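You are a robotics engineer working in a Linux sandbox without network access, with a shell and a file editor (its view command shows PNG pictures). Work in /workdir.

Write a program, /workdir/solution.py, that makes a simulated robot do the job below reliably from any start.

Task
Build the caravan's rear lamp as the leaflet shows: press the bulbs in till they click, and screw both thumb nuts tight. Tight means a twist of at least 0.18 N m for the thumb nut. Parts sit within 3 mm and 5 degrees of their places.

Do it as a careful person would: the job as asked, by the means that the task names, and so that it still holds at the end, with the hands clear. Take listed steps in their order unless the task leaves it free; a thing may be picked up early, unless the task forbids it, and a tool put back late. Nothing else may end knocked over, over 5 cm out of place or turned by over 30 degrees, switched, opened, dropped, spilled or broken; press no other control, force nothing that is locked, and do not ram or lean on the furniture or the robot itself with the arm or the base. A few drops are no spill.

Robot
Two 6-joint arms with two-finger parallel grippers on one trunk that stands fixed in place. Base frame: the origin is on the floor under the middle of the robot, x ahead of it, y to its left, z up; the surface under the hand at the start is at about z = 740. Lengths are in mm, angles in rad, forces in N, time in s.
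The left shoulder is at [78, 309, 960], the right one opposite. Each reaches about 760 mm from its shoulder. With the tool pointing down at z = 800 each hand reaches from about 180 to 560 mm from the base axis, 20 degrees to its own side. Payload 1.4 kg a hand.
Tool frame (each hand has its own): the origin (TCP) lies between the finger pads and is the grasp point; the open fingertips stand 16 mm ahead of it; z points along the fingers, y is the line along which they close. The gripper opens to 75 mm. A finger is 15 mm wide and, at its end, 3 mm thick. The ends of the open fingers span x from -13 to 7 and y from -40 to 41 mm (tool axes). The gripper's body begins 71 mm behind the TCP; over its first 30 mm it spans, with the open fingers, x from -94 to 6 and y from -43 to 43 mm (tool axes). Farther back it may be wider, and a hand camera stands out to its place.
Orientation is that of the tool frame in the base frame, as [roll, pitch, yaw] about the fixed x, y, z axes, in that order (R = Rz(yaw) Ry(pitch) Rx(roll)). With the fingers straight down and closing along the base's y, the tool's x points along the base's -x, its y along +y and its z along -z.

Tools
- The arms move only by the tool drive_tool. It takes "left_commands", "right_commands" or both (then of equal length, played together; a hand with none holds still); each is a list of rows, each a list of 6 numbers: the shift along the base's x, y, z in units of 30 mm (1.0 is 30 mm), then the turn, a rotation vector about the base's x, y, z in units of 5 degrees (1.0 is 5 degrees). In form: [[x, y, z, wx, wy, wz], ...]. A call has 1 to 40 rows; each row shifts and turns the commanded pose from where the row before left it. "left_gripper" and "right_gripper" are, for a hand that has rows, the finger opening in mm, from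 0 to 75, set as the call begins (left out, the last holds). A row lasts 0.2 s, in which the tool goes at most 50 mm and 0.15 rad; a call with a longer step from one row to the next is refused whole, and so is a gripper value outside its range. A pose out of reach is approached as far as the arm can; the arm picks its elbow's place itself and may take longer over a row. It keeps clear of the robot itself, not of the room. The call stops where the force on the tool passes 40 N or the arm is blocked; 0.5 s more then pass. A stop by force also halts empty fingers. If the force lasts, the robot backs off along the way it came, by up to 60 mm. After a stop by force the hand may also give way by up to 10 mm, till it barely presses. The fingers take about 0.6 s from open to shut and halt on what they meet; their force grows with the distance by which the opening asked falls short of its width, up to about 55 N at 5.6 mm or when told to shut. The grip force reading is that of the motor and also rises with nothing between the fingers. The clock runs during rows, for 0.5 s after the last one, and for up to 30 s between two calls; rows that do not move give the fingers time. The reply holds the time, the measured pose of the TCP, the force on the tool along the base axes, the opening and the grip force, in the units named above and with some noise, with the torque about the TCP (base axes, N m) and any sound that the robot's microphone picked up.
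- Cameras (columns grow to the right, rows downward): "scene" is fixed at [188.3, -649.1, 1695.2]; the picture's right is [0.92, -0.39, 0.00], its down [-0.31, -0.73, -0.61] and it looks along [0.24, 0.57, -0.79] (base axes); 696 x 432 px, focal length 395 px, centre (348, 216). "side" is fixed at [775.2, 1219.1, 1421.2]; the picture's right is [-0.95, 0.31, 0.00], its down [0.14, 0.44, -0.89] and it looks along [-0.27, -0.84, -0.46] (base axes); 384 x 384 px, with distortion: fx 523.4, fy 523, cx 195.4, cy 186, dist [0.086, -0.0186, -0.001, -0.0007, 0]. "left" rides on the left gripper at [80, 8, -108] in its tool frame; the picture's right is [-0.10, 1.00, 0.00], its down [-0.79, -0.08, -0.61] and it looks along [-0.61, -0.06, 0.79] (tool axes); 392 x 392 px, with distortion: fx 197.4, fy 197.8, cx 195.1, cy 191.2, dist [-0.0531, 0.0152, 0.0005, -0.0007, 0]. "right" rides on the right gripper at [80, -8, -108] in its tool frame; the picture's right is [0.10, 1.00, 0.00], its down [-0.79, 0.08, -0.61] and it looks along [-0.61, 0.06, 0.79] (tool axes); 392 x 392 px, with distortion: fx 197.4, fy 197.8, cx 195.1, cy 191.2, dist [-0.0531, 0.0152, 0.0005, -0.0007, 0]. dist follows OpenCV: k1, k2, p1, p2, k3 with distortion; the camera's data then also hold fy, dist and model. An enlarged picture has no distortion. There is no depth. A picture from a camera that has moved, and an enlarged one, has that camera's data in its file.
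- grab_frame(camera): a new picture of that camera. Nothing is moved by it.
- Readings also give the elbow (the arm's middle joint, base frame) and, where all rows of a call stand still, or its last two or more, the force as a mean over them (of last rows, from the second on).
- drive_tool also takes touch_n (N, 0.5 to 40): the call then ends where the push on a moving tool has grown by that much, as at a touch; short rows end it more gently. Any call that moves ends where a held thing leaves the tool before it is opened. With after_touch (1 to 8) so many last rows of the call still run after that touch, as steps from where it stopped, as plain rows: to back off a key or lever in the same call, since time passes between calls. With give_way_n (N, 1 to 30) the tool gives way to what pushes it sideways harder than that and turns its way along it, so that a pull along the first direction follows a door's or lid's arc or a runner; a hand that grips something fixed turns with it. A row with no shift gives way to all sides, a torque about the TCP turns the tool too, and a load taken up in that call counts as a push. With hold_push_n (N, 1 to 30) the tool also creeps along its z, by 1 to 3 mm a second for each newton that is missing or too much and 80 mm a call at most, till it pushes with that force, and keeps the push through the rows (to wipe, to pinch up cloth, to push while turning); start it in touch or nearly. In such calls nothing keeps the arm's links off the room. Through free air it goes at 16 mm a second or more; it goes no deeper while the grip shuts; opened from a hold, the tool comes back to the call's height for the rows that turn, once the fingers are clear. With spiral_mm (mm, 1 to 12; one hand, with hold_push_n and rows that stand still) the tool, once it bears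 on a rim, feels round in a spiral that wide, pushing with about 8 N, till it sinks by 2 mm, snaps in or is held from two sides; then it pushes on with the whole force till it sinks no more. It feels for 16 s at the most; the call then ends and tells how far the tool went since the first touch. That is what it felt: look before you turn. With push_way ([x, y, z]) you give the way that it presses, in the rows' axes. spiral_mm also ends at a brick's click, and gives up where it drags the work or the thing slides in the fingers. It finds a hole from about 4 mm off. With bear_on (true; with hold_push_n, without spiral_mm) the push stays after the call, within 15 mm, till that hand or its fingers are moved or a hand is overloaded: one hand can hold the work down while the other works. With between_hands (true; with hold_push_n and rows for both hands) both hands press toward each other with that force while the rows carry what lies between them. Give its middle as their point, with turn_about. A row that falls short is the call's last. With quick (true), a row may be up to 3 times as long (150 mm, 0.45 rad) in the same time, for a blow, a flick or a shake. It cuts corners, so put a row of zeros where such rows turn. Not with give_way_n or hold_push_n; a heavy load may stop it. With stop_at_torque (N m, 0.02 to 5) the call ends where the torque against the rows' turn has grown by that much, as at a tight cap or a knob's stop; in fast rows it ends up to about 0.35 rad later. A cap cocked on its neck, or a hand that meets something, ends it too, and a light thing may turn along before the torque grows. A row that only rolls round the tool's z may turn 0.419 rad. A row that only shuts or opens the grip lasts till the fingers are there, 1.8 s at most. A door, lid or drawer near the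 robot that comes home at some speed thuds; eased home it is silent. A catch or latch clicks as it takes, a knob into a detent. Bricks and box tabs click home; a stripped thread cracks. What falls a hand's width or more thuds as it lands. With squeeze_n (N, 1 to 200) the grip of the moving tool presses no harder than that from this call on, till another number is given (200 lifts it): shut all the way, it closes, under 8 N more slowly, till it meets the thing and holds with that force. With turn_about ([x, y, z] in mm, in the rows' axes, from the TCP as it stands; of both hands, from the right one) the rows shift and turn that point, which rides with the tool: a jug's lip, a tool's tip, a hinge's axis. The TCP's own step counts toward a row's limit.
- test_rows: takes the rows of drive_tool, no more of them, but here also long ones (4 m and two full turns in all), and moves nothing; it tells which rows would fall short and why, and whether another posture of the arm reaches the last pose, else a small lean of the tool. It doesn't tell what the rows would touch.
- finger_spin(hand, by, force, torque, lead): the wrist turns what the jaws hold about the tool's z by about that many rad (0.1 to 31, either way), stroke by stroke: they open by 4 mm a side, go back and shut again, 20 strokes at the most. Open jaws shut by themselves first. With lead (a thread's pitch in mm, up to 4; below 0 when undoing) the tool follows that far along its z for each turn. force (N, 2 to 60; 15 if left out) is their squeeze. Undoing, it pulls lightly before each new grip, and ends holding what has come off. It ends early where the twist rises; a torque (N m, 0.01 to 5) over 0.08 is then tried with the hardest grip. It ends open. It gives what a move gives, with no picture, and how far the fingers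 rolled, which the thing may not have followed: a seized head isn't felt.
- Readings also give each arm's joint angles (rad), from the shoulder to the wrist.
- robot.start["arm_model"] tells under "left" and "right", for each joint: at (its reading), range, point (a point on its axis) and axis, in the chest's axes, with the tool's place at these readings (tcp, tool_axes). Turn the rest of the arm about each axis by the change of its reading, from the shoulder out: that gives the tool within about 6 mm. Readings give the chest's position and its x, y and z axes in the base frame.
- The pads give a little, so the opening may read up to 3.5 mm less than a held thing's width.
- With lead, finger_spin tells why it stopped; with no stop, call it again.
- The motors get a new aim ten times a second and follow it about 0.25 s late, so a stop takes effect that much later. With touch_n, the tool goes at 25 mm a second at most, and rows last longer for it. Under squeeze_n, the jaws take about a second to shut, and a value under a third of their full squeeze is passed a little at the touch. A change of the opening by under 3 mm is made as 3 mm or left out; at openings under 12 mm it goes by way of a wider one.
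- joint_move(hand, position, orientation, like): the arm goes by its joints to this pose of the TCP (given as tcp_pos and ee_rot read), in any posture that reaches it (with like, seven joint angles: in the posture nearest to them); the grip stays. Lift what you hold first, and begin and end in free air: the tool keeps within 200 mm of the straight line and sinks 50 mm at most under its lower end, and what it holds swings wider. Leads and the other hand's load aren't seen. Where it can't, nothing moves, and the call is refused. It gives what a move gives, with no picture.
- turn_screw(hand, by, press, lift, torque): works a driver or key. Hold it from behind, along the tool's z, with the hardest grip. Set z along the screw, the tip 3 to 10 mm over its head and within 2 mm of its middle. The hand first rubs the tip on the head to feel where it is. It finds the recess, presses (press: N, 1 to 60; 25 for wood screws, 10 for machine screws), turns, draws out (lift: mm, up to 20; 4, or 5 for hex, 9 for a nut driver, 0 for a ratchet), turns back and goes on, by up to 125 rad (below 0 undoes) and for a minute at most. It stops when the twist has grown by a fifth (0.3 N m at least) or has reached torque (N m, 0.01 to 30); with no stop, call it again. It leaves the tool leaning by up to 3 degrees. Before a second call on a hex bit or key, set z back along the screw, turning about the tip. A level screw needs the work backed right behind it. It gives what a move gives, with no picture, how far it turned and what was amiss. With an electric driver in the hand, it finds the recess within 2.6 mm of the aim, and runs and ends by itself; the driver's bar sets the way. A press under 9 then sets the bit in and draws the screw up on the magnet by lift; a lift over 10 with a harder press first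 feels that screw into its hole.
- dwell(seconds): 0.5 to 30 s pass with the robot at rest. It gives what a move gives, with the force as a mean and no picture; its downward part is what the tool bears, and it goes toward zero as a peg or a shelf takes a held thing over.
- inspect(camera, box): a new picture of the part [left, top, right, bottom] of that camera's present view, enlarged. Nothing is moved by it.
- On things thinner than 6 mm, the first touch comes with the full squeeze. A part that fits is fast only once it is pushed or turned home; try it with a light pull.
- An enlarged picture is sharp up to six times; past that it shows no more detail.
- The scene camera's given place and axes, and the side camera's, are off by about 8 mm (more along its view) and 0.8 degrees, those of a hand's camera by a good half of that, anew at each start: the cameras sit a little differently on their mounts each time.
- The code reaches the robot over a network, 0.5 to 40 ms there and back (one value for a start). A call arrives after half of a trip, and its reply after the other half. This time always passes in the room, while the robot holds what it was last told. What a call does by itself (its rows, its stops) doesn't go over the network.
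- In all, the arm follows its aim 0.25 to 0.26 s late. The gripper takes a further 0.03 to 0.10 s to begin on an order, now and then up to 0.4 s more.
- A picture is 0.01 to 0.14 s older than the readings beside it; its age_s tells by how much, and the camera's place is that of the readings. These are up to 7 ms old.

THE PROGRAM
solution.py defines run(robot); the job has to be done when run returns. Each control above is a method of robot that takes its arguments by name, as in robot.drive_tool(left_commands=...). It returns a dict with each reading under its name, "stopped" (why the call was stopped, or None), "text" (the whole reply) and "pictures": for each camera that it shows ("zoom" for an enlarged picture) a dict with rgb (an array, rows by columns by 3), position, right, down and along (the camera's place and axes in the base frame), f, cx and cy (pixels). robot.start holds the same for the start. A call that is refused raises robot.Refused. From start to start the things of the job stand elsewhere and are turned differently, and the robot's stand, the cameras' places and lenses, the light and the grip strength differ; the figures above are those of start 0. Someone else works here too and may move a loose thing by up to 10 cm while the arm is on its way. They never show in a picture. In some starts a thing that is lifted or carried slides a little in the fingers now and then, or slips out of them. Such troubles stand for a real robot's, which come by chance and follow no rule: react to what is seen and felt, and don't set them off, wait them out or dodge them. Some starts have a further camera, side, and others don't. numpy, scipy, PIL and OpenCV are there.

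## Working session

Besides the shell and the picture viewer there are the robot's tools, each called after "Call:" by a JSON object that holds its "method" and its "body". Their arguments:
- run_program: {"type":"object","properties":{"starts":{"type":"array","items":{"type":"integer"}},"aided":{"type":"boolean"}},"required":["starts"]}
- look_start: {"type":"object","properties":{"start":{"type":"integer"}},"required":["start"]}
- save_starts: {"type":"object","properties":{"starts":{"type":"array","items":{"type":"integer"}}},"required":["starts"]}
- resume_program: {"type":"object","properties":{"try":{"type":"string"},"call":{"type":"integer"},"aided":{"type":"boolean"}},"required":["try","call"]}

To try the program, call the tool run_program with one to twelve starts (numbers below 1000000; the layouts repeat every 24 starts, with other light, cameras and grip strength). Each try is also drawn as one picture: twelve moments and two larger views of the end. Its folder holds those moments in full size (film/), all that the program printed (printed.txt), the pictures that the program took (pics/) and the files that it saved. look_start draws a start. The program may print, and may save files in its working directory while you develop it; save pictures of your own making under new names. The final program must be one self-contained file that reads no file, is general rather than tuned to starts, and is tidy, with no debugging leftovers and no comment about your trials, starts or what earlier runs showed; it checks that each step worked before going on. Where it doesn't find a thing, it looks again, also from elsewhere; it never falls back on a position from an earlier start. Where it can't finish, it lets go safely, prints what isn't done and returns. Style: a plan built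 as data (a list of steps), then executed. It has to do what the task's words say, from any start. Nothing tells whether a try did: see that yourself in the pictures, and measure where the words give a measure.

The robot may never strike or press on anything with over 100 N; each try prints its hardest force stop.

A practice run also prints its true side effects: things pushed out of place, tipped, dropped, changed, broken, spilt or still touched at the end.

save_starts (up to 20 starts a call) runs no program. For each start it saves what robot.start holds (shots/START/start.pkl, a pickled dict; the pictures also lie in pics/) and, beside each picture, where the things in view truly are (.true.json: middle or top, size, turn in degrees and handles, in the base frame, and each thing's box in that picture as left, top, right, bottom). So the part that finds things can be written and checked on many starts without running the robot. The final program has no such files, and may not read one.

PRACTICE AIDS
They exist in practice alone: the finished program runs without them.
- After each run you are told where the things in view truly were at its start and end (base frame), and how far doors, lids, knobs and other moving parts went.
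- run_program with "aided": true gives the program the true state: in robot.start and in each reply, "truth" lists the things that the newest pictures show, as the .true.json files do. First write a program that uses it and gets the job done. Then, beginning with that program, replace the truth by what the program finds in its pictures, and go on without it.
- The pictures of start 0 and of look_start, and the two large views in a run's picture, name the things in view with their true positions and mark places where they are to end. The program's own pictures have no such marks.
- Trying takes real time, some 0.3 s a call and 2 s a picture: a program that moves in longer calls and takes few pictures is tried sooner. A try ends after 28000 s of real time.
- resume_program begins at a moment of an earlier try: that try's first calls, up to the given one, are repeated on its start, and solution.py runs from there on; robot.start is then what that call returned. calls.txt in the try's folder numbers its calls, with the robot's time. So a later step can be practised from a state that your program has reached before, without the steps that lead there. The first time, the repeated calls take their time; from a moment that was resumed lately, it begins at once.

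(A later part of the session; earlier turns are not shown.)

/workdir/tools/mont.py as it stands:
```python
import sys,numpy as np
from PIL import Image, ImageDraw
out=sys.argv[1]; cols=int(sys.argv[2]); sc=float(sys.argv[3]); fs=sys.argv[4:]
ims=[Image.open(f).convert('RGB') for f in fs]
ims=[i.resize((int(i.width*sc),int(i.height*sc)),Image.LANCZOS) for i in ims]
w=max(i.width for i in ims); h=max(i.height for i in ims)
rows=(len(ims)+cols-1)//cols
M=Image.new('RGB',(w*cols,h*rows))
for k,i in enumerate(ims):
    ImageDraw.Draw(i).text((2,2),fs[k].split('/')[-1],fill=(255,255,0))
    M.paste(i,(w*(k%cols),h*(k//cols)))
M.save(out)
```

View /tmp/a.png

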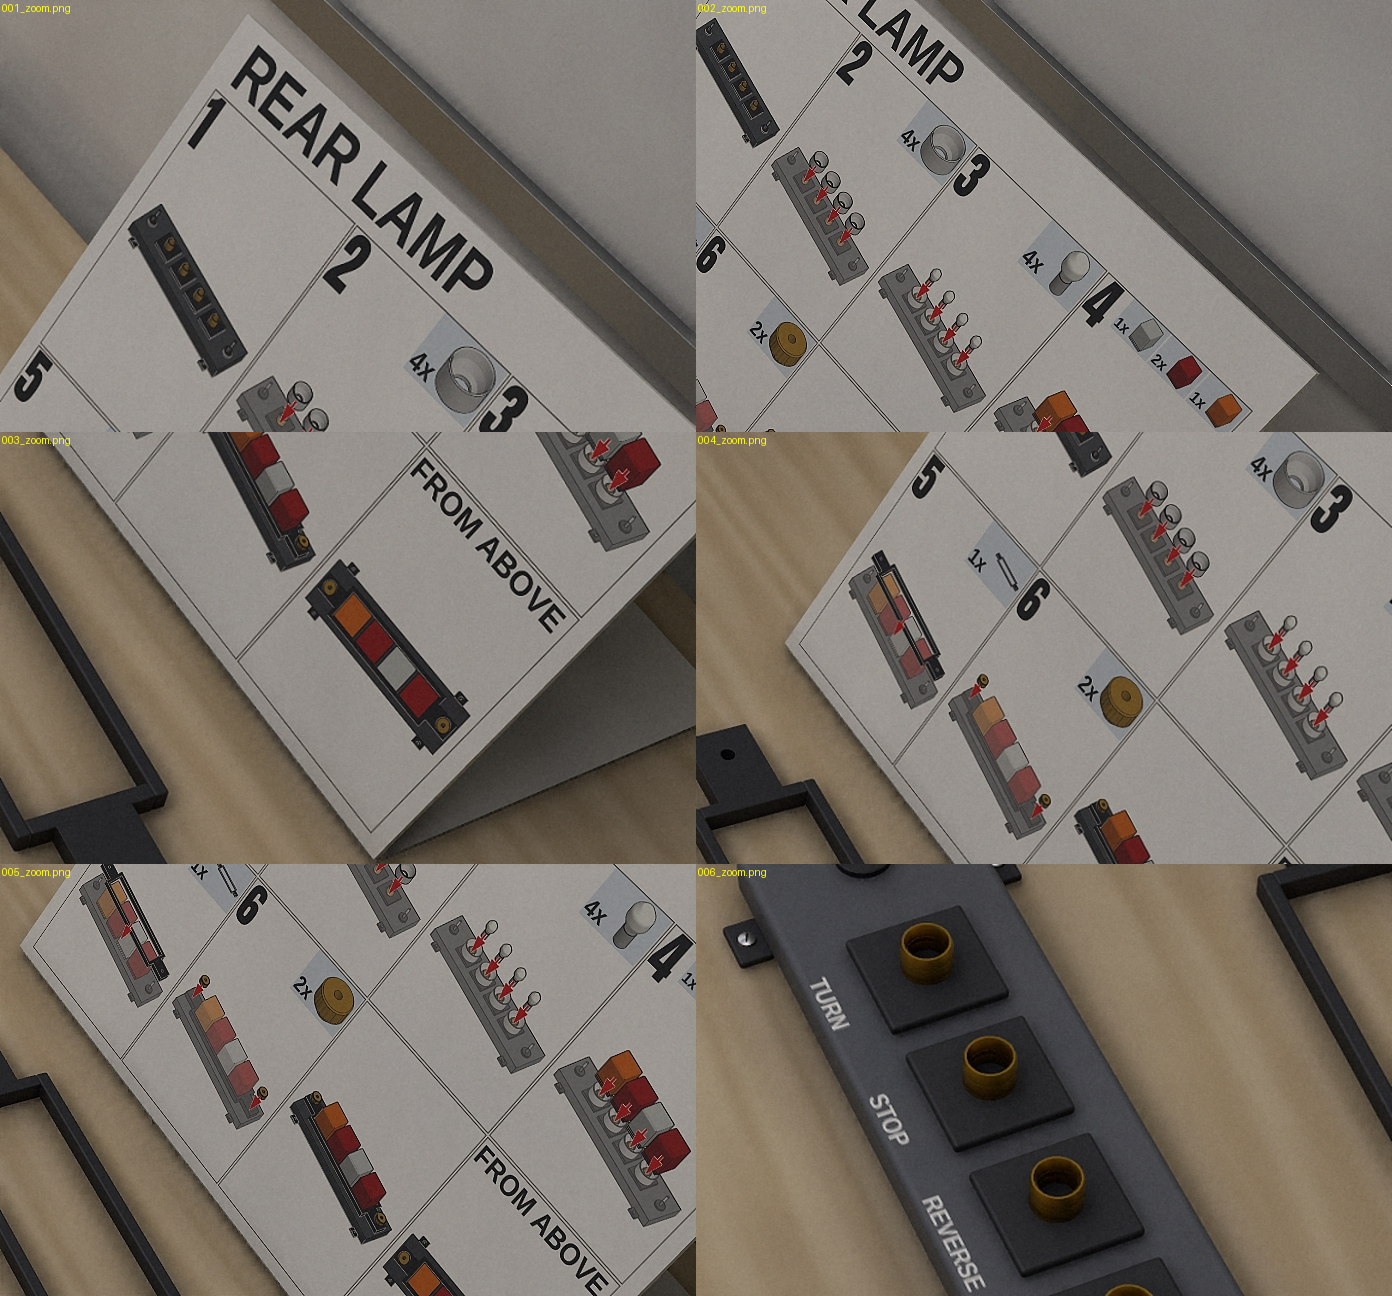

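View /tmp/b.png

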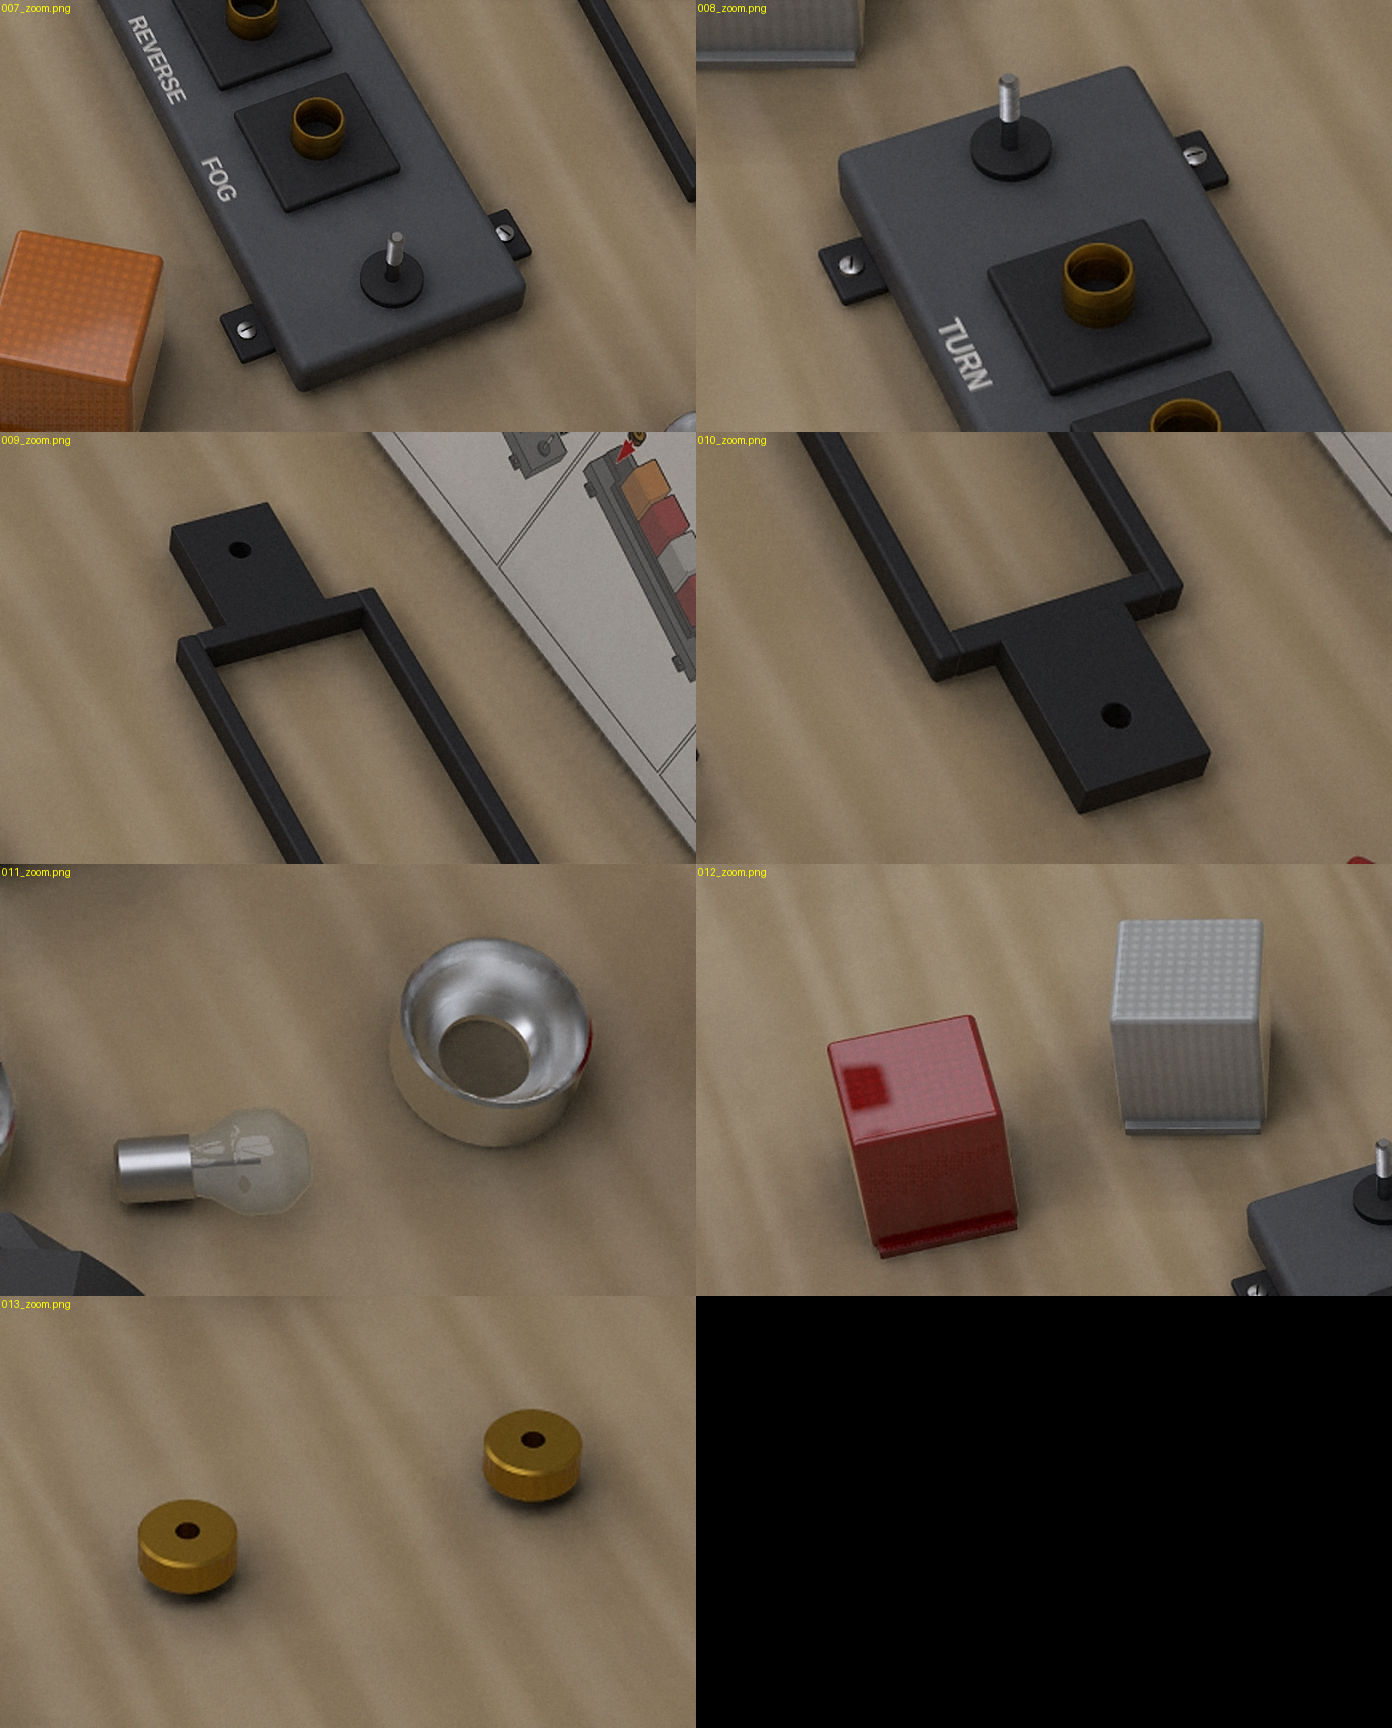

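```bash
cd /workdir
cat > /tmp/k.py <<'E'
import pickle,numpy as np,json
np.set_printoptions(precision=4,suppress=True,linewidth=160)
for s in (0,1,5):
  d=pickle.load(open(f'/workdir/shots/{s}/start.pkl','rb'))
  for h in('left','right'):
    m=d['arm_model'][h]; P=np.array(m['point']);A=np.array(m['axis']);T=np.array(m['tool_axes']);tcp=np.array(m['tcp']);q=np.array(m['at'])
    w=P[6]+A[6]*np.dot(P[4]-P[6],A[6])/1.0
    # intersection j5 j6
    M=np.array([A[5],-A[6]]).T; t=np.linalg.lstsq(M,P[6]-P[5],rcond=None)[0]; W=P[5]+A[5]*t[0]
    rad=np.cross(A[1],[0,0,1.])
    ang=lambda v:np.arctan2(v@rad,v[2])
    print(s,h,'L',np.linalg.norm((P[1]-P[0])[:2]),np.linalg.norm(P[3]-P[1]),np.linalg.norm(P[4]-P[3]),np.linalg.norm(W-P[4]),'tool',T@(tcp-W),'az',np.arctan2(rad[1],rad[0])-q[0]*A[0][2],
      'a2',ang(P[3]-P[1])-q[1],'a3',ang(P[4]-P[3])-q[1]-q[3],'a4',(ang(W-P[4])-q[1]-q[3]-q[4]),'lat',(W-P[1])@A[1], 'tcp',tcp+[0,0,960]-d[h+'_tcp_pos'])
for s in range(12):
    t=json.load(open(f'/workdir/shots/{s}/pics/000_scene.true.json'))['things']
    o={}
    for x in t:
        c=x['centre'];o.setdefault(x['name'].split()[-1],[]).append(int(np.hypot(c[0]-60,abs(c[1])-300))*(1 if c[1]>0 else -1))
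    print(s,o)
E
python3 /tmp/k.py
cat > solution.py <<'E'
import time,os,numpy as np
def run(robot):
    print(os.getcwd(), os.listdir('.'))
    def go(**k):
        t=time.time(); r=robot.drive_tool(**k)
        print(round(time.time()-t,2),r['time_s'],r['right_tcp_pos'],r['right_ee_rot'],r['right_joint angles'],r['right_force'],list(r.get('pictures',{})),r['stopped'])
        return r
    r=go(right_commands=[[1,1,0,0,0,0]]*4)
    print(r['text'],list(r))
    for i in range(3): go(right_commands=[[0,0,0,0,0,0]])
    for i in range(8): go(right_commands=[[1/30,0,0,0,0,0]])
    for i in range(8): go(right_commands=[[-1/30,0,0,0,0,0]])
    t=time.time(); r=robot.grab_frame(camera='right'); print(time.time()-t,r['text'],list(r))
    t=time.time(); r=robot.inspect(camera='right',box=[100,100,300,300]); print(time.time()-t,r['text'],{a:(b.shape if a=='rgb' else b) for a,b in r['pictures']['zoom'].items()})
    r=robot.test_rows(right_commands=[[3,0,-5,0,0,0],[3,0,0,0,0,0],[3,0,0,0,0,0]]); print(r)
    r=robot.dwell(seconds=1); print(r['text'])
E
```

```text
0 left L 20.000249998437514 263.94717274485055 252.31040406610262 73.93787899567401 tool [ 44.0014   0.0219 166.3054] az 2.179346318442743e-05 a2 -7.911215255294868e-05 a3 -0.2402434913001854 a4 0.00018180765478148508 lat -0.04262306290659976 tcp [ 0.2 -0.1  0. ]
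0 right L 19.961963831246656 264.00509464781163 252.19966296567486 73.94256153616853 tool [ 43.9967   0.0355 166.3361] az -1.1458153709842378e-05 a2 9.768577293771397e-05 a3 -0.2402108851931697 a4 -0.000985861722049508 lat -0.048000000000018035 tcp [-0.1 -0.1  0. ]
1 left L 19.94492416631359 264.0095452819841 252.2961355233171 74.03695622391533 tool [ 43.9697   0.0089 166.3086] az -2.816954603634958e-05 a2 2.9975826324218913e-05 a3 -0.2402410936884838 a4 -6.282734710821894 lat 0.016919999999968474 tcp [ 0.2  0.2 -0.1]
1 right L 19.99649969369639 264.00035984823955 252.2453369241937 73.94665763332496 tool [ 43.9524  -0.067  166.3005] az -2.7351338810377435e-05 a2 -2.213741049597595e-05 a3 -0.23995104939183043 a4 0.0002931825172838298 lat 0.017650000000028032 tcp [ 0.  -0.2  0. ]
5 left L 19.955199823604882 264.00672339923466 252.21857584246246 74.03545210689373 tool [ 44.0138   0.0469 166.3266] az -6.860302798200602e-05 a2 0.00021517330432924142 a3 -0.2403974173051895 a4 -6.283506506695092 lat 0.043518175450710544 tcp [0.1 0.  0.1]
5 right L 20.048191938426775 263.9556591550937 252.2346130093965 73.99469434482381 tool [ 43.9971  -0.0644 166.3652] az -1.2952622002959657e-05 a2 -0.00020118369224048083 a3 -0.24043313628020813 a4 -0.00042020323968050555 lat 0.0068959326590238654 tcp [0. 0. 0.]
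0 {'reflector': [603, 515, -377, -509], 'lens': [-350, 290, 400, -600], 'frame': [-663], 'bulb': [-603, -536, -432, -319], 'nut': [521, 627], 'holder': [-491]}
1 {'reflector': [613, 465, -690, 355], 'lens': [411, 607, 480, -243], 'frame': [563], 'bulb': [-659, -401, -499, -382], 'nut': [308, 365], 'holder': [-480]}
2 {'reflector': [376, 573, -628, -277], 'lens': [-656, 429, 254, 362], 'frame': [600], 'bulb': [-503, -548, 647, -455], 'nut': [410, 493], 'holder': [-482]}
3 {'reflector': [478, 205, -557, -540], 'lens': [-391, 656, 438, -330], 'frame': [-626], 'bulb': [-351, -277, -636, -485], 'nut': [691, 517], 'holder': [-504]}
4 {'reflector': [658, 390, -344, -310], 'lens': [-435, 340, 507, -629], 'frame': [-607], 'bulb': [-612, -469, -650, -377], 'nut': [600, 391], 'holder': [-504]}
5 {'reflector': [562, 318, 344, -258], 'lens': [-340, 473, 636, -408], 'frame': [574], 'bulb': [-329, -514, -442, -558], 'nut': [328, 331], 'holder': [-482]}
6 {'reflector': [320, 678, -551, -608], 'lens': [-309, 305, 369, -526], 'frame': [646], 'bulb': [-382, -375, -416, -620], 'nut': [447, 608], 'holder': [-480]}
7 {'reflector': [495, 365, -320, -376], 'lens': [-280, 402, 242, -608], 'frame': [-624], 'bulb': [-570, -517, -668, -635], 'nut': [463, 639], 'holder': [-504]}
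8 {'reflector': [454, 382, -672, -442], 'lens': [-319, 525, 262, -262], 'frame': [624], 'bulb': [-549, -556, -629, -503], 'nut': [477, 509], 'holder': [-483]}
9 {'reflector': [585, 298, 437, -320], 'lens': [-380, 379, 623, -469], 'frame': [613], 'bulb': [-583, -729, -399, -317], 'nut': [359, 648], 'holder': [-491]}
10 {'reflector': [376, 354, -632, -394], 'lens': [-304, 426, 666, -403], 'frame': [-658], 'bulb': [-312, -474, -214, -250], 'nut': [548, 444], 'holder': [-504]}
11 {'reflector': [383, 508, -366, -672], 'lens': [-235, 508, 311, -475], 'frame': [631], 'bulb': [-693, -374, -565, -576], 'nut': [375, 482], 'holder': [-504]}
```

Call:
{"method": "run_program", "body": {"starts": [0], "aided": true}}

```text
start 0: the program ran to its end; ended at 17 s after 24 calls; force stops 0; side effects: none; picture: runs/004_start0/film.png
truly, at the start (base frame, mm): lamp reflector middle [647.0, 442.0, 751.0], turned -9.0 degrees; orange lens middle [373.0, -143.0, 769.0], turned -35.0 degrees; lamp reflector middle [538.0, 494.0, 751.0], turned -49.0 degrees; red lens middle [347.0, 253.0, 769.0], turned 174.0 degrees; lamp reflector middle [433.0, -240.0, 751.0], turned 173.0 degrees; white lens middle [459.0, 268.0, 769.0], turned 157.0 degrees; lamp reflector middle [569.0, -275.0, 751.0], turned -87.0 degrees; red lens middle [660.0, -311.0, 769.0], turned -58.0 degrees; lens frame middle [669.0, -37.0, 746.0], turned -94.0 degrees; light bulb middle [655.0, -399.0, 751.0], turned -30.0 degrees; light bulb middle [547.0, -526.0, 751.0], turned -63.0 degrees; light bulb middle [492.0, -278.0, 751.0], turned -134.0 degrees; light bulb middle [379.0, -306.0, 751.0], turned -179.0 degrees; thumb nut middle [581.0, 305.0, 748.0], turned -55.0 degrees;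 thumb nut middle [687.0, 302.0, 748.0], turned 67.0 degrees; bulb holder middle [540.0, -405.0, 748.0], turned -90.0 degrees
truly, at the end (base frame, mm): lamp reflector middle [647.0, 442.0, 751.0], turned -9.0 degrees; orange lens middle [373.0, -143.0, 769.0], turned -35.0 degrees; lamp reflector middle [538.0, 494.0, 751.0], turned -49.0 degrees; red lens middle [347.0, 253.0, 769.0], turned 174.0 degrees; lamp reflector middle [433.0, -240.0, 751.0], turned 173.0 degrees; white lens middle [459.0, 268.0, 769.0], turned 157.0 degrees; lamp reflector middle [569.0, -275.0, 751.0], turned -87.0 degrees; red lens middle [660.0, -311.0, 769.0], turned -58.0 degrees; lens frame middle [669.0, -37.0, 746.0], turned -94.0 degrees; light bulb middle [655.0, -399.0, 751.0], turned -30.0 degrees; light bulb middle [547.0, -526.0, 751.0], turned -63.0 degrees; light bulb middle [492.0, -278.0, 751.0], turned -134.0 degrees; light bulb middle [379.0, -306.0, 751.0], turned -179.0 degrees; thumb nut middle [581.0, 305.0, 748.0], turned -55.0 degrees; thumb nut middle [687.0, 302.0, 748.0], turned 67.0 degrees; bulb holder middle [540.0, -405.0, 748.0], turned -90.0 degrees
ot_top_z': [740.0, 798.0]}, {'name': 'lamp reflector', 'centre': [433.0, -240.0, 751.0], 'size': [46.0, 46.0, 22.0], 'yaw': 173.0, 'tilt': 0, 'foot_top_z': [740.0, 762.0]}, {'name': 'white lens', 'centre': [459.0, 268.0, 769.0], 'size': [56.0, 64.0, 58.0], 'yaw': 157.0, 'tilt': 0, 'foot_top_z': [740.0, 798.0]}, {'name': 'lamp reflector', 'centre': [569.0, -275.0, 751.0], 'size': [46.0, 46.0, 22.0], 'yaw': -87.0, 'tilt': 0, 'foot_top_z': [740.0, 762.0]}, {'name': 'red lens', 'centre': [660.0, -311.0, 769.0], 'size': [56.0, 64.0, 58.0], 'yaw': -58.0, 'tilt': 0, 'foot_top_z': [740.0, 798.0]}, {'name': 'lens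 frame', 'centre': [669.0, -37.0, 746.0], 'size': [356.0, 72.0, 12.0], 'yaw': -94.0, 'tilt': 0, 'foot_top_z': [740.0, 752.0]}, {'name': 'light bulb', 'centre': [655.0, -399.0, 751.0], 'size': [25.0, 25.0, 46.0], 'yaw': -30.0, 'tilt': 81, 'foot_top_z': [735.0, 767.0]}, {'name': 'light bulb', 'centre': [547.0, -526.0, 751.0], 'size': [25.0, 25.0, 46.0], 'yaw': -63.0, 'tilt': 81, 'foot_top_z': [730.0, 772.0]}, {'name': 'light bulb', 'centre': [492.0, -278.0, 751.0], 'size': [25.0, 25.0, 46.0], 'yaw': -134.0, 'tilt': 81, 'foot_top_z': [731.0, 771.0]}, {'name': 'light bulb', 'centre': [379.0, -306.0, 751.0], 'size': [25.0, 25.0, 46.0], 'yaw': -179.0, 'tilt': 81, 'foot_top_z': [733.0, 769.0]}, {'name': 'thumb nut', 'centre': [581.0, 305.0, 748.0], 'size': [28.0, 28.0, 16.0], 'yaw': -55.0, 'tilt': 0, 'foot_top_z': [740.0, 756.0]}, {'name': 'thumb nut', 'centre': [687.0, 302.0, 748.0], 'size': [28.0, 28.0, 16.0], 'yaw': 67.0, 'tilt': 0, 'foot_top_z': [740.0, 756.0]}, {'name': 'bulb holder', 'centre': [540.0, -405.0, 748.0], 'size': [44.0, 136.0, 16.0], 'yaw': -90.0, 'tilt': 0, 'foot_top_z': [740.0, 756.0]}], 'pictures': {}}
time_s: 17.3
left_tcp_pos: [276.9, 442.0, 974.3]
left_ee_rot: [3.131, 0.002, -3.138]
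left_force: [0.3, -0.3, -1.0]
left_mean force: [-0.03, -0.03, -0.07]
left_ft_torque: [-0.01, 0.04, 0.0]
left_opening: 75.0
left_grip_force: 0.0
left_joint angles: [-0.494, 0.089, 0.0, 1.754, 1.292, 1.58, -0.49]
left_elbow: [98.1, 321.1, 1223.2]
right_tcp_pos: [368.1, -360.8, 972.2]
right_ee_rot: [-3.14, -0.012, 3.14]
right_force: [2.9, -0.5, 0.9]
right_mean force: [2.83, -0.8, 0.95]
right_ft_torque: [0.03, 0.01, 0.03]
right_opening: 75.0
right_grip_force: 0.0
right_joint angles: [-0.169, 0.339, 0.0, 1.459, 1.354, 1.574, -0.168]
right_elbow: [165.9, -318.0, 1209.0]
chest position: [0.0, -0.1, 960.0]
chest axes: [[1.0, 0.0, 0.0], [0.0, 1.0, 0.0], [0.0, 0.0, 1.0]]
```

```bash
cd /workdir; cut -c1-420 runs/004_start0/printed.txt | grep -v '^left\|^chest' | head -70; ls runs/004_start0 runs/004_start0/pics
```

```text
/workdir/runs/004_start0 ['.link', 'solution.py', 'printed.txt', 'pics']
1.38 1.4 [366.6, -361.7, 973.6] [-3.136, 0.003, -3.141] [-0.173, 0.319, 0.0, 1.478, 1.34, 1.574, -0.173] [-4.2, 0.8, -2.1] [] None
time_s: 1.4
right_tcp_pos: [366.6, -361.7, 973.6]
right_ee_rot: [-3.136, 0.003, -3.141]
right_force: [-4.2, 0.8, -2.1]
right_ft_torque: [0.01, -0.05, 0.04]
right_opening: 75.0
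right_grip_force: 0.1
right_joint angles: [-0.173, 0.319, 0.0, 1.478, 1.34, 1.574, -0.173]
right_elbow: [161.0, -317.8, 1211.1]
right joints allow a turn about the tool's z of: [2.269, -1.92]
0.62 2.1 [367.1, -361.1, 973.6] [-3.136, 0.005, -3.14] [-0.171, 0.319, 0.0, 1.478, 1.339, 1.574, -0.173] [-2.2, 0.0, -0.6] [] None
0.52 2.8 [367.2, -361.2, 973.6] [-3.136, 0.005, -3.14] [-0.171, 0.319, 0.0, 1.477, 1.339, 1.574, -0.173] [-3.8, 1.9, -0.9] [] None
0.47 3.6 [367.2, -361.2, 973.7] [-3.136, 0.005, -3.14] [-0.171, 0.319, 0.0, 1.477, 1.339, 1.574, -0.173] [-3.5, 0.7, -1.9] [] None
0.64 4.3 [368.3, -360.9, 973.8] [-3.138, 0.003, -3.141] [-0.169, 0.325, 0.0, 1.47, 1.344, 1.574, -0.169] [-2.7, -0.6, -2.4] [] None
0.65 5.0 [368.3, -361.0, 973.8] [-3.136, 0.003, -3.141] [-0.169, 0.325, 0.0, 1.47, 1.344, 1.574, -0.169] [-3.4, 0.1, -1.6] [] None
0.73 5.8 [369.5, -361.2, 974.4] [-3.138, 0.002, -3.141] [-0.169, 0.332, 0.0, 1.459, 1.347, 1.574, -0.169] [-3.8, -0.6, -1.9] [] None
0.58 6.5 [369.6, -361.2, 973.5] [-3.138, 0.002, 3.14] [-0.169, 0.333, 0.0, 1.459, 1.347, 1.574, -0.168] [-1.8, -0.4, -1.0] [] None
0.6 7.2 [370.6, -361.2, 974.3] [-3.138, 0.002, 3.14] [-0.169, 0.337, 0.0, 1.452, 1.351, 1.574, -0.168] [-2.6, 0.7, -1.8] [] None
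0.64 8.1 [371.3, -361.6, 974.3] [-3.138, 0.002, 3.14] [-0.169, 0.34, 0.0, 1.447, 1.353, 1.574, -0.168] [-5.4, -0.2, -2.9] [] None
0.69 9.0 [373.7, -361.6, 974.9] [-3.136, 0.003, 3.14] [-0.169, 0.347, 0.0, 1.435, 1.354, 1.574, -0.168] [-0.2, -0.8, -0.6] [] None
0.58 9.8 [374.0, -361.7, 974.4] [-3.138, 0.002, 3.14] [-0.169, 0.351, 0.0, 1.433, 1.356, 1.574, -0.168] [-2.7, -0.2, -1.5] [] None
0.61 10.5 [374.1, -361.8, 974.5] [-3.136, 0.003, 3.14] [-0.169, 0.349, 0.0, 1.433, 1.354, 1.574, -0.168] [1.8, -0.3, 1.0] [] None
0.76 11.2 [374.0, -361.6, 974.5] [-3.138, 0.002, 3.14] [-0.169, 0.351, 0.0, 1.433, 1.356, 1.574, -0.168] [-0.5, -0.4, -1.0] [] None
0.59 12.0 [374.0, -361.5, 974.5] [-3.136, 0.002, 3.14] [-0.169, 0.351, 0.0, 1.433, 1.356, 1.574, -0.168] [-0.8, -0.7, 0.8] [] None
0.53 12.7 [373.8, -361.7, 974.4] [-3.136, 0.002, 3.14] [-0.169, 0.349, 0.0, 1.435, 1.356, 1.574, -0.168] [1.9, -0.5, 0.5] [] None
0.49 13.4 [371.3, -361.1, 972.4] [-3.138, -0.009, 3.14] [-0.169, 0.349, 0.0, 1.445, 1.354, 1.574, -0.168] [2.3, -0.5, 1.1] [] None
0.46 14.2 [369.8, -360.9, 972.1] [-3.14, -0.011, 3.14] [-0.169, 0.346, 0.0, 1.452, 1.354, 1.574, -0.168] [2.3, -0.8, 0.7] [] None
0.49 14.9 [368.9, -360.7, 972.5] [-3.14, -0.011, 3.14] [-0.168, 0.342, 0.0, 1.456, 1.354, 1.574, -0.166] [3.3, -0.7, 0.6] [] None
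0.62 15.6 [368.1, -360.7, 972.2] [-3.14, -0.012, 3.14] [-0.168, 0.339, 0.0, 1.459, 1.354, 1.574, -0.166] [2.8, -1.1, 1.7] [] None
0.49688291549682617 taken ['stopped', 'text', 'taken', 'truth', 'pictures']
0.2975602149963379 1.91 times; it has an f, cx and cy of its own {'position': array([ 290.4, -368. , 1081. ]), 'right': array([-0.0962,  0.9954, -0.0021]), 'down': array([0.7932, 0.0779, 0.6041]), 'along': array([ 0.6014,  0.0564, -0.7969]), 'f': 377.0, 'cx': 185.8, 'cy': 178.6, 'age_s': 0.077, 'rgb': (392, 392, 3)}
{'stopped': None, 'text': 'right hand would fall short: row 2, 3 (row 2: joint 4 at its end (1 is at the shoulder); short by 10.0 mm and 0.0 rad; no clear posture reaches the last pose from here; it does with the tool turned by [0.0, -0.524, 0.0] rad about the base axes)', 'right hand would fall short': 'row 2, 3 (row 2: joint 4 at its end (1 is at the shoulder); short by 10.0 mm and 0.0 rad; no clear posture reaches
time_s: 17.3
right_tcp_pos: [368.1, -360.8, 972.2]
right_ee_rot: [-3.14, -0.012, 3.14]
right_force: [2.9, -0.5, 0.9]
right_mean force: [2.83, -0.8, 0.95]
right_ft_torque: [0.03, 0.01, 0.03]
right_opening: 75.0
right_grip_force: 0.0
right_joint angles: [-0.169, 0.339, 0.0, 1.459, 1.354, 1.574, -0.168]
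right_elbow: [165.9, -318.0, 1209.0]
runs/004_start0:
calls.txt
film
film.png
pics
printed.txt
solution.py

runs/004_start0/pics:
000_left.json
000_left.png
000_right.json
000_right.png
000_scene.json
000_scene.png
000_side.json
000_side.png
024_right.json
024_right.png
025_zoom.json
025_zoom.png
```

```bash
mkdir -p /workdir/dev; cd /workdir; cat > dev/kin.py <<'E'
import numpy as np, pickle
from scipy.spatial.transform import Rotation as Rot
def rotv(v): return Rot.from_rotvec(np.array(v,float)).as_matrix()
def vec(R): return Rot.from_matrix(R).as_rotvec()
def Rx(a): return rotv([a,0,0])
def Ry(a): return rotv([0,a,0])
def Rz(a): return rotv([0,0,a])
def pose(R,p):
    T=np.eye(4);T[:3,:3]=R;T[:3,3]=p;return T
inv=np.linalg.inv
L1,L2,L3,L4,OFF=20.,264.,252.25,74.,0.2402
TOOL=np.array([44.,0,166.3])
def canon(hand,q):
    s=1 if hand=='right' else -1
    return np.array([s*q[0],q[1],q[3],q[4],s*(q[5]-np.pi/2),s*q[6]])
def fk(hand,q):
    b=np.array([60,-300 if hand=='right' else 300,960.])
    a2=q[1];a3=a2+q[2]-OFF;a4=a2+q[2]+q[3]
    r=L1+L2*np.sin(a2)+L3*np.sin(a3)+L4*np.sin(a4); z=L2*np.cos(a2)+L3*np.cos(a3)+L4*np.cos(a4)
    R=Rz(q[0])@Ry(a4)@Rx(q[4])@Rz(q[5])
    return pose(R,b+Rz(q[0])@[r,0,z]+R@TOOL)
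def ik(hand,T):
    b=np.array([60,-300 if hand=='right' else 300,960.])
    W=T[:3,3]-T[:3,:3]@TOOL-b
    az=np.arctan2(W[1],W[0]); M=Rz(-az)@T[:3,:3]
    a4=np.arctan2(M[0,2],M[2,2])%(2*np.pi); w5=-np.arcsin(M[1,2]); w6=np.arctan2(M[1,0],M[1,1])
    r=np.hypot(W[0],W[1])-L1-L4*np.sin(a4); z=W[2]-L4*np.cos(a4)
    c=(r*r+z*z-L2**2-L3**2)/(2*L2*L3)
    if abs(c)>1: return None
    bend=np.arccos(c); a2=np.arctan2(r,z)-np.arctan2(L3*np.sin(bend),L2+L3*np.cos(bend))
    q3=bend+OFF
    return np.array([az,a2,q3,a4-a2-q3,w5,w6])
def ok(q): return q is not None and abs(q[3])<1.5 and abs(q[4])<1.5 and abs(q[5])<2.02 and q[2]>0.5
DOWN=Ry(np.pi)
def tool(p,yaw=0,tilt=0,roll=0):
    """tilt forward about the heading yaw, then roll about tool z (deg)"""
    return pose(Rz(np.radians(yaw))@Ry(np.pi-np.radians(tilt))@Rz(np.radians(roll)),p)
def read(r,h): return pose(Rot.from_euler('xyz',r[h+'_ee_rot']).as_matrix(),r[h+'_tcp_pos'])
class Arm:
    def __init__(s,robot,h,log):
        s.robot,s.h,s.log=robot,h,log; s.r=robot.start; s.cmd=read(s.r,h)
    @property
    def T(s): return read(s.r,s.h)
    @property
    def q(s): return canon(s.h,s.r[s.h+'_joint angles'])
    def path(s,Ts,grip=None,**k):
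        rows=[];c=s.cmd
        for T in Ts:
            rows.append([*((T[:3,3]-c[:3,3])/30),*(vec(T[:3,:3]@c[:3,:3].T)/np.radians(5))]);c=T
        for i in range(0,len(rows),40):
            a={s.h+'_commands':[[float(x) for x in r] for r in rows[i:i+40]]}
            if grip is not None:a[s.h+'_gripper']=grip
            s.r=s.robot.drive_tool(**a,**k)
            if s.r['stopped']: print('STOP',s.r['stopped']); c=s.T; break
        s.cmd=c
        s.log.append(dict(h=s.h,cmd=c,r=s.r))
        return s.r
    def go(s,T,step=30,rstep=0.12,tail=0,**k):
        d=T[:3,3]-s.cmd[:3,3];w=vec(T[:3,:3]@s.cmd[:3,:3].T)
        n=max(1,int(np.ceil(max(np.linalg.norm(d)/step,np.linalg.norm(w)/rstep))))
        return s.path([pose(rotv(w*i/n)@s.cmd[:3,:3],s.cmd[:3,3]+d*i/n) for i in range(1,n+1)]+[T]*tail,**k)
    def gojoint(s,T,tail=0,**k):
        q0,q1=ik(s.h,s.cmd),ik(s.h,T)
        n=max(1,int(np.ceil(np.abs(q1-q0).max()/0.06)))
        return s.path([fk(s.h,q0+(q1-q0)*i/n) for i in range(1,n+1)]+[T]*tail,**k)
    def snap(s,box=None,cam=None):
        cam=cam or s.h
        r=s.robot.inspect(camera=cam,box=box) if box else s.robot.grab_frame(camera=cam)
        p=r['pictures']['zoom' if box else cam]
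        s.log.append(dict(h=s.h,cam=cam,pic=p,r=s.r,cmd=s.cmd,truth=r.get('truth')))
        return p
E
cat > solution.py <<'E'
import sys; sys.path.insert(0,'/workdir/dev')
from kin import *
np.set_printoptions(precision=3,suppress=True,linewidth=160)
def run(robot):
    log=[]
    R=Arm(robot,'right',log);L=Arm(robot,'left',log)
    print(fk('right',R.q)-R.T, ik('left',L.T)-L.q)
    sc=robot.start['pictures']['scene']
    def sbox(p,w):
        d=np.array(p)-sc['position'];u=sc['cx']+sc['f']*(d@sc['right'])/(d@sc['along']);v=sc['cy']+sc['f']*(d@sc['down'])/(d@sc['along'])
        return [int(u-w),int(v-w*.62),int(u+w),int(v+w*.62)]
    for g in (75,50,25,0):
        R.go(R.cmd,grip=g,tail=4); R.snap(); R.snap([40,100,350,300])
    R.go(R.cmd,grip=75,tail=4)
    # left hand seen by the scene camera
    for yaw,tilt,roll in ((-20,0,0),(-20,0,90),(-20,60,0),(-20,60,90)):
        T=tool([420,130,920],yaw,tilt,roll); print(ik('left',T))
        L.gojoint(T,tail=2)
        L.snap(sbox((T@[-10,0,-100,1])[:3],95),'scene')
    L.gojoint(tool([280,440,970]))
    rng=np.random.default_rng(0);n=0
    while n<30:
        yaw=rng.uniform(-40,90);tilt=rng.uniform(0,40);roll=rng.uniform(-30,30)
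        T=tool([rng.uniform(400,560),rng.uniform(-200,50),rng.uniform(830,930)],yaw,tilt,roll)
        cam=T@[80,-8,-108,1];al=T[:3,:3]@[-.61,.06,.79];hit=cam[:3]+al*(760-cam[2])/al[2]
        if not ok(ik('right',T)) or abs(hit[0]-560)>70 or abs(hit[1]+20)>90 or cam[2]<870: continue
        n+=1
        R.gojoint(T,tail=2)
        print(n,R.q,1000*(R.q-ik('right',T)),R.T[:3,3]-T[:3,3],R.r['right_force'])
        R.snap([0,0,392,392]);R.snap([86,30,306,250])
    pickle.dump(log,open('log.pkl','wb'))
E
```

```text
(no output)
```

Call:
{"method": "run_program", "body": {"starts": [0], "aided": true}}

```text
start 0: the program ran to its end; ended at 155 s after 112 calls; force stops 0; side effects: none; picture: runs/005_start0/film.png
truly, at the start (base frame, mm): lamp reflector middle [647.0, 442.0, 751.0], turned -9.0 degrees; orange lens middle [373.0, -143.0, 769.0], turned -35.0 degrees; lamp reflector middle [538.0, 494.0, 751.0], turned -49.0 degrees; red lens middle [347.0, 253.0, 769.0], turned 174.0 degrees; lamp reflector middle [433.0, -240.0, 751.0], turned 173.0 degrees; white lens middle [459.0, 268.0, 769.0], turned 157.0 degrees; lamp reflector middle [569.0, -275.0, 751.0], turned -87.0 degrees; red lens middle [660.0, -311.0, 769.0], turned -58.0 degrees; lens frame middle [669.0, -37.0, 746.0], turned -94.0 degrees; light bulb middle [655.0, -399.0, 751.0], turned -30.0 degrees; light bulb middle [547.0, -526.0, 751.0], turned -63.0 degrees; light bulb middle [492.0, -278.0, 751.0], turned -134.0 degrees; light bulb middle [379.0, -306.0, 751.0], turned -179.0 degrees; thumb nut middle [581.0, 305.0, 748.0], turned -55.0 degrees; thumb nut middle [687.0, 302.0, 748.0], turned 67.0 degrees; bulb holder middle [540.0, -405.0, 748.0],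 turned -90.0 degrees
truly, at the end (base frame, mm): lamp reflector middle [647.0, 442.0, 751.0], turned -9.0 degrees; orange lens middle [373.0, -143.0, 769.0], turned -35.0 degrees; lamp reflector middle [538.0, 494.0, 751.0], turned -49.0 degrees; red lens middle [347.0, 253.0, 769.0], turned 174.0 degrees; lamp reflector middle [433.0, -240.0, 751.0], turned 173.0 degrees; white lens middle [459.0, 268.0, 769.0], turned 157.0 degrees; lamp reflector middle [569.0, -275.0, 751.0], turned -87.0 degrees; red lens middle [660.0, -311.0, 769.0], turned -58.0 degrees; lens frame middle [669.0, -37.0, 746.0], turned -94.0 degrees; light bulb middle [655.0, -399.0, 751.0], turned -30.0 degrees; light bulb middle [547.0, -526.0, 751.0], turned -63.0 degrees; light bulb middle [492.0, -278.0, 751.0], turned -134.0 degrees; light bulb middle [379.0, -306.0, 751.0], turned -179.0 degrees; thumb nut middle [581.0, 305.0, 748.0], turned -55.0 degrees; thumb nut middle [687.0, 302.0, 748.0], turned 67.0 degrees; bulb holder middle [540.0, -405.0, 748.0], turned -90.0 degrees
415 -3.062  0.945 10.909  9.236] [-1.504  1.583 -4.777] [2.3, 1.8, 0.5]
13 [ 0.394  0.752  1.248  0.869 -0.056 -0.045] [  4.235 -17.163  22.547 -11.702  -8.275  -2.318] [-3.604  2.619  1.78 ] [-3.8, -1.1, -0.6]
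14 [0.653 0.99  0.822 1.196 0.092 0.805] [ -5.983 -11.194   9.065  -3.605  -6.776  -8.212] [ 1.25  -1.569  2.935] [-4.2, -4.5, -1.3]
15 [ 0.415  0.56   1.606  0.674  0.089 -0.042] [  3.501  20.162 -17.606  15.886   5.817   8.643] [ 0.055  0.902 -3.683] [2.5, 1.5, 0.0]
16 [0.639 1.089 0.553 1.401 0.197 1.583] [ -5.734   1.417 -19.413  12.257  -8.626  -8.006] [ 1.181 -1.068  4.033] [-3.4, -3.6, -1.2]
17 [0.62  0.866 1.1   1.038 0.253 1.159] [  7.845  20.471 -13.183   9.313  -2.911   9.078] [-2.894  3.575 -5.592] [3.6, 2.8, 0.1]
18 [ 0.3    0.742  1.328  0.766 -0.049 -0.473] [ 6.275 14.529 -0.105 -1.972 15.151  9.284] [-1.235  0.623 -5.734] [4.1, 0.4, 0.8]
19 [0.632 1.019 0.805 1.093 0.145 0.588] [ -3.332 -18.168  20.581 -10.7    -5.566  -5.504] [-0.095 -1.117  3.381] [-3.6, -3.9, -1.2]
20 [ 0.368  0.819  1.143  1.161 -0.039 -0.836] [  1.83   14.414   0.284 -12.349   6.448   6.523] [ 1.632  0.732 -5.608] [2.9, 1.6, -0.6]
21 [ 0.447  0.878  0.853  1.29  -0.072 -0.822] [ -2.574 -13.511  20.523 -14.717   6.761  -2.561] [ 1.111 -2.639  1.377] [-3.0, -1.8, -1.0]
22 [ 0.593  0.934  0.784  1.361 -0.028 -0.562] [ -3.139 -22.498  30.45  -22.649  -5.967  -8.478] [ 0.804 -0.308  2.495] [-2.6, -2.4, -0.3]
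23 [ 0.291  1.07   0.761  1.173 -0.239 -0.716] [  2.131 -29.9    42.333 -13.405   8.24    7.205] [-3.558 -0.883  3.543] [-3.3, -1.0, 0.2]
24 [ 0.499  0.993  0.894  1.098 -0.051 -0.534] [ -3.699  18.496  -4.113   0.151 -11.754  -7.951] [-0.386 -0.734 -7.428] [3.0, 1.9, -0.1]
25 [ 0.435  0.831  1.072  1.112 -0.163 -0.99 ] [  2.989  15.559  -3.483 -14.318   2.817   6.479] [ 2.22   1.318 -5.95 ] [3.5, 3.1, -0.4]
26 [ 0.621  0.894  0.956  1.225 -0.009  0.178] [ -3.639 -14.701  14.598 -13.034  -3.485  -5.584] [ 0.956 -0.844  3.086] [0.5, 0.3, 0.4]
27 [0.606 0.735 1.358 0.991 0.166 0.719] [ 4.673 20.434 -5.112 -2.605 -6.118 -7.823] [-1.849  2.217 -6.583] [3.2, 1.4, 0.8]
28 [ 0.257  0.539  1.644  0.625 -0.218 -0.382] [ 7.122 13.005 -2.946  1.8   12.119 12.728] [-1.435  1.055 -5.326] [2.3, 1.2, -0.5]
29 [ 0.344  0.74   1.368  0.901 -0.131 -1.21 ] [ -6.42  -12.308  13.855 -11.177 -12.702  10.973] [-0.192 -0.925  1.918] [-2.7, -1.1, -0.1]
30 [ 0.286  0.902  1.063  0.991 -0.21  -0.511] [  0.988 -14.891  17.215 -13.093   6.545 -11.437] [ 0.055 -0.241  2.219] [-5.0, 0.1, 0.2]
```

```bash
cd /workdir; P=runs/005_start0/pics; ls $P | grep png | head -24 | tr '\n' ' '; F=($(ls $P/*_zoom.png)); python3 tools/mont.py /tmp/a.png 2 1 ${F[@]:4:4};  python3 tools/mont.py /tmp/b.png 4 1 ${F[@]:0:4} ${F[@]:8:8}
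```

```text
000_left.png 000_right.png 000_scene.png 000_side.png 002_right.png 003_zoom.png 005_right.png 006_zoom.png 009_right.png 010_zoom.png 012_right.png 013_zoom.png 017_zoom.png 020_zoom.png 023_zoom.png 026_zoom.png 031_zoom.png 032_zoom.png 034_zoom.png 035_zoom.png 038_zoom.png 039_zoom.png 041_zoom.png 042_zoom.png 
```

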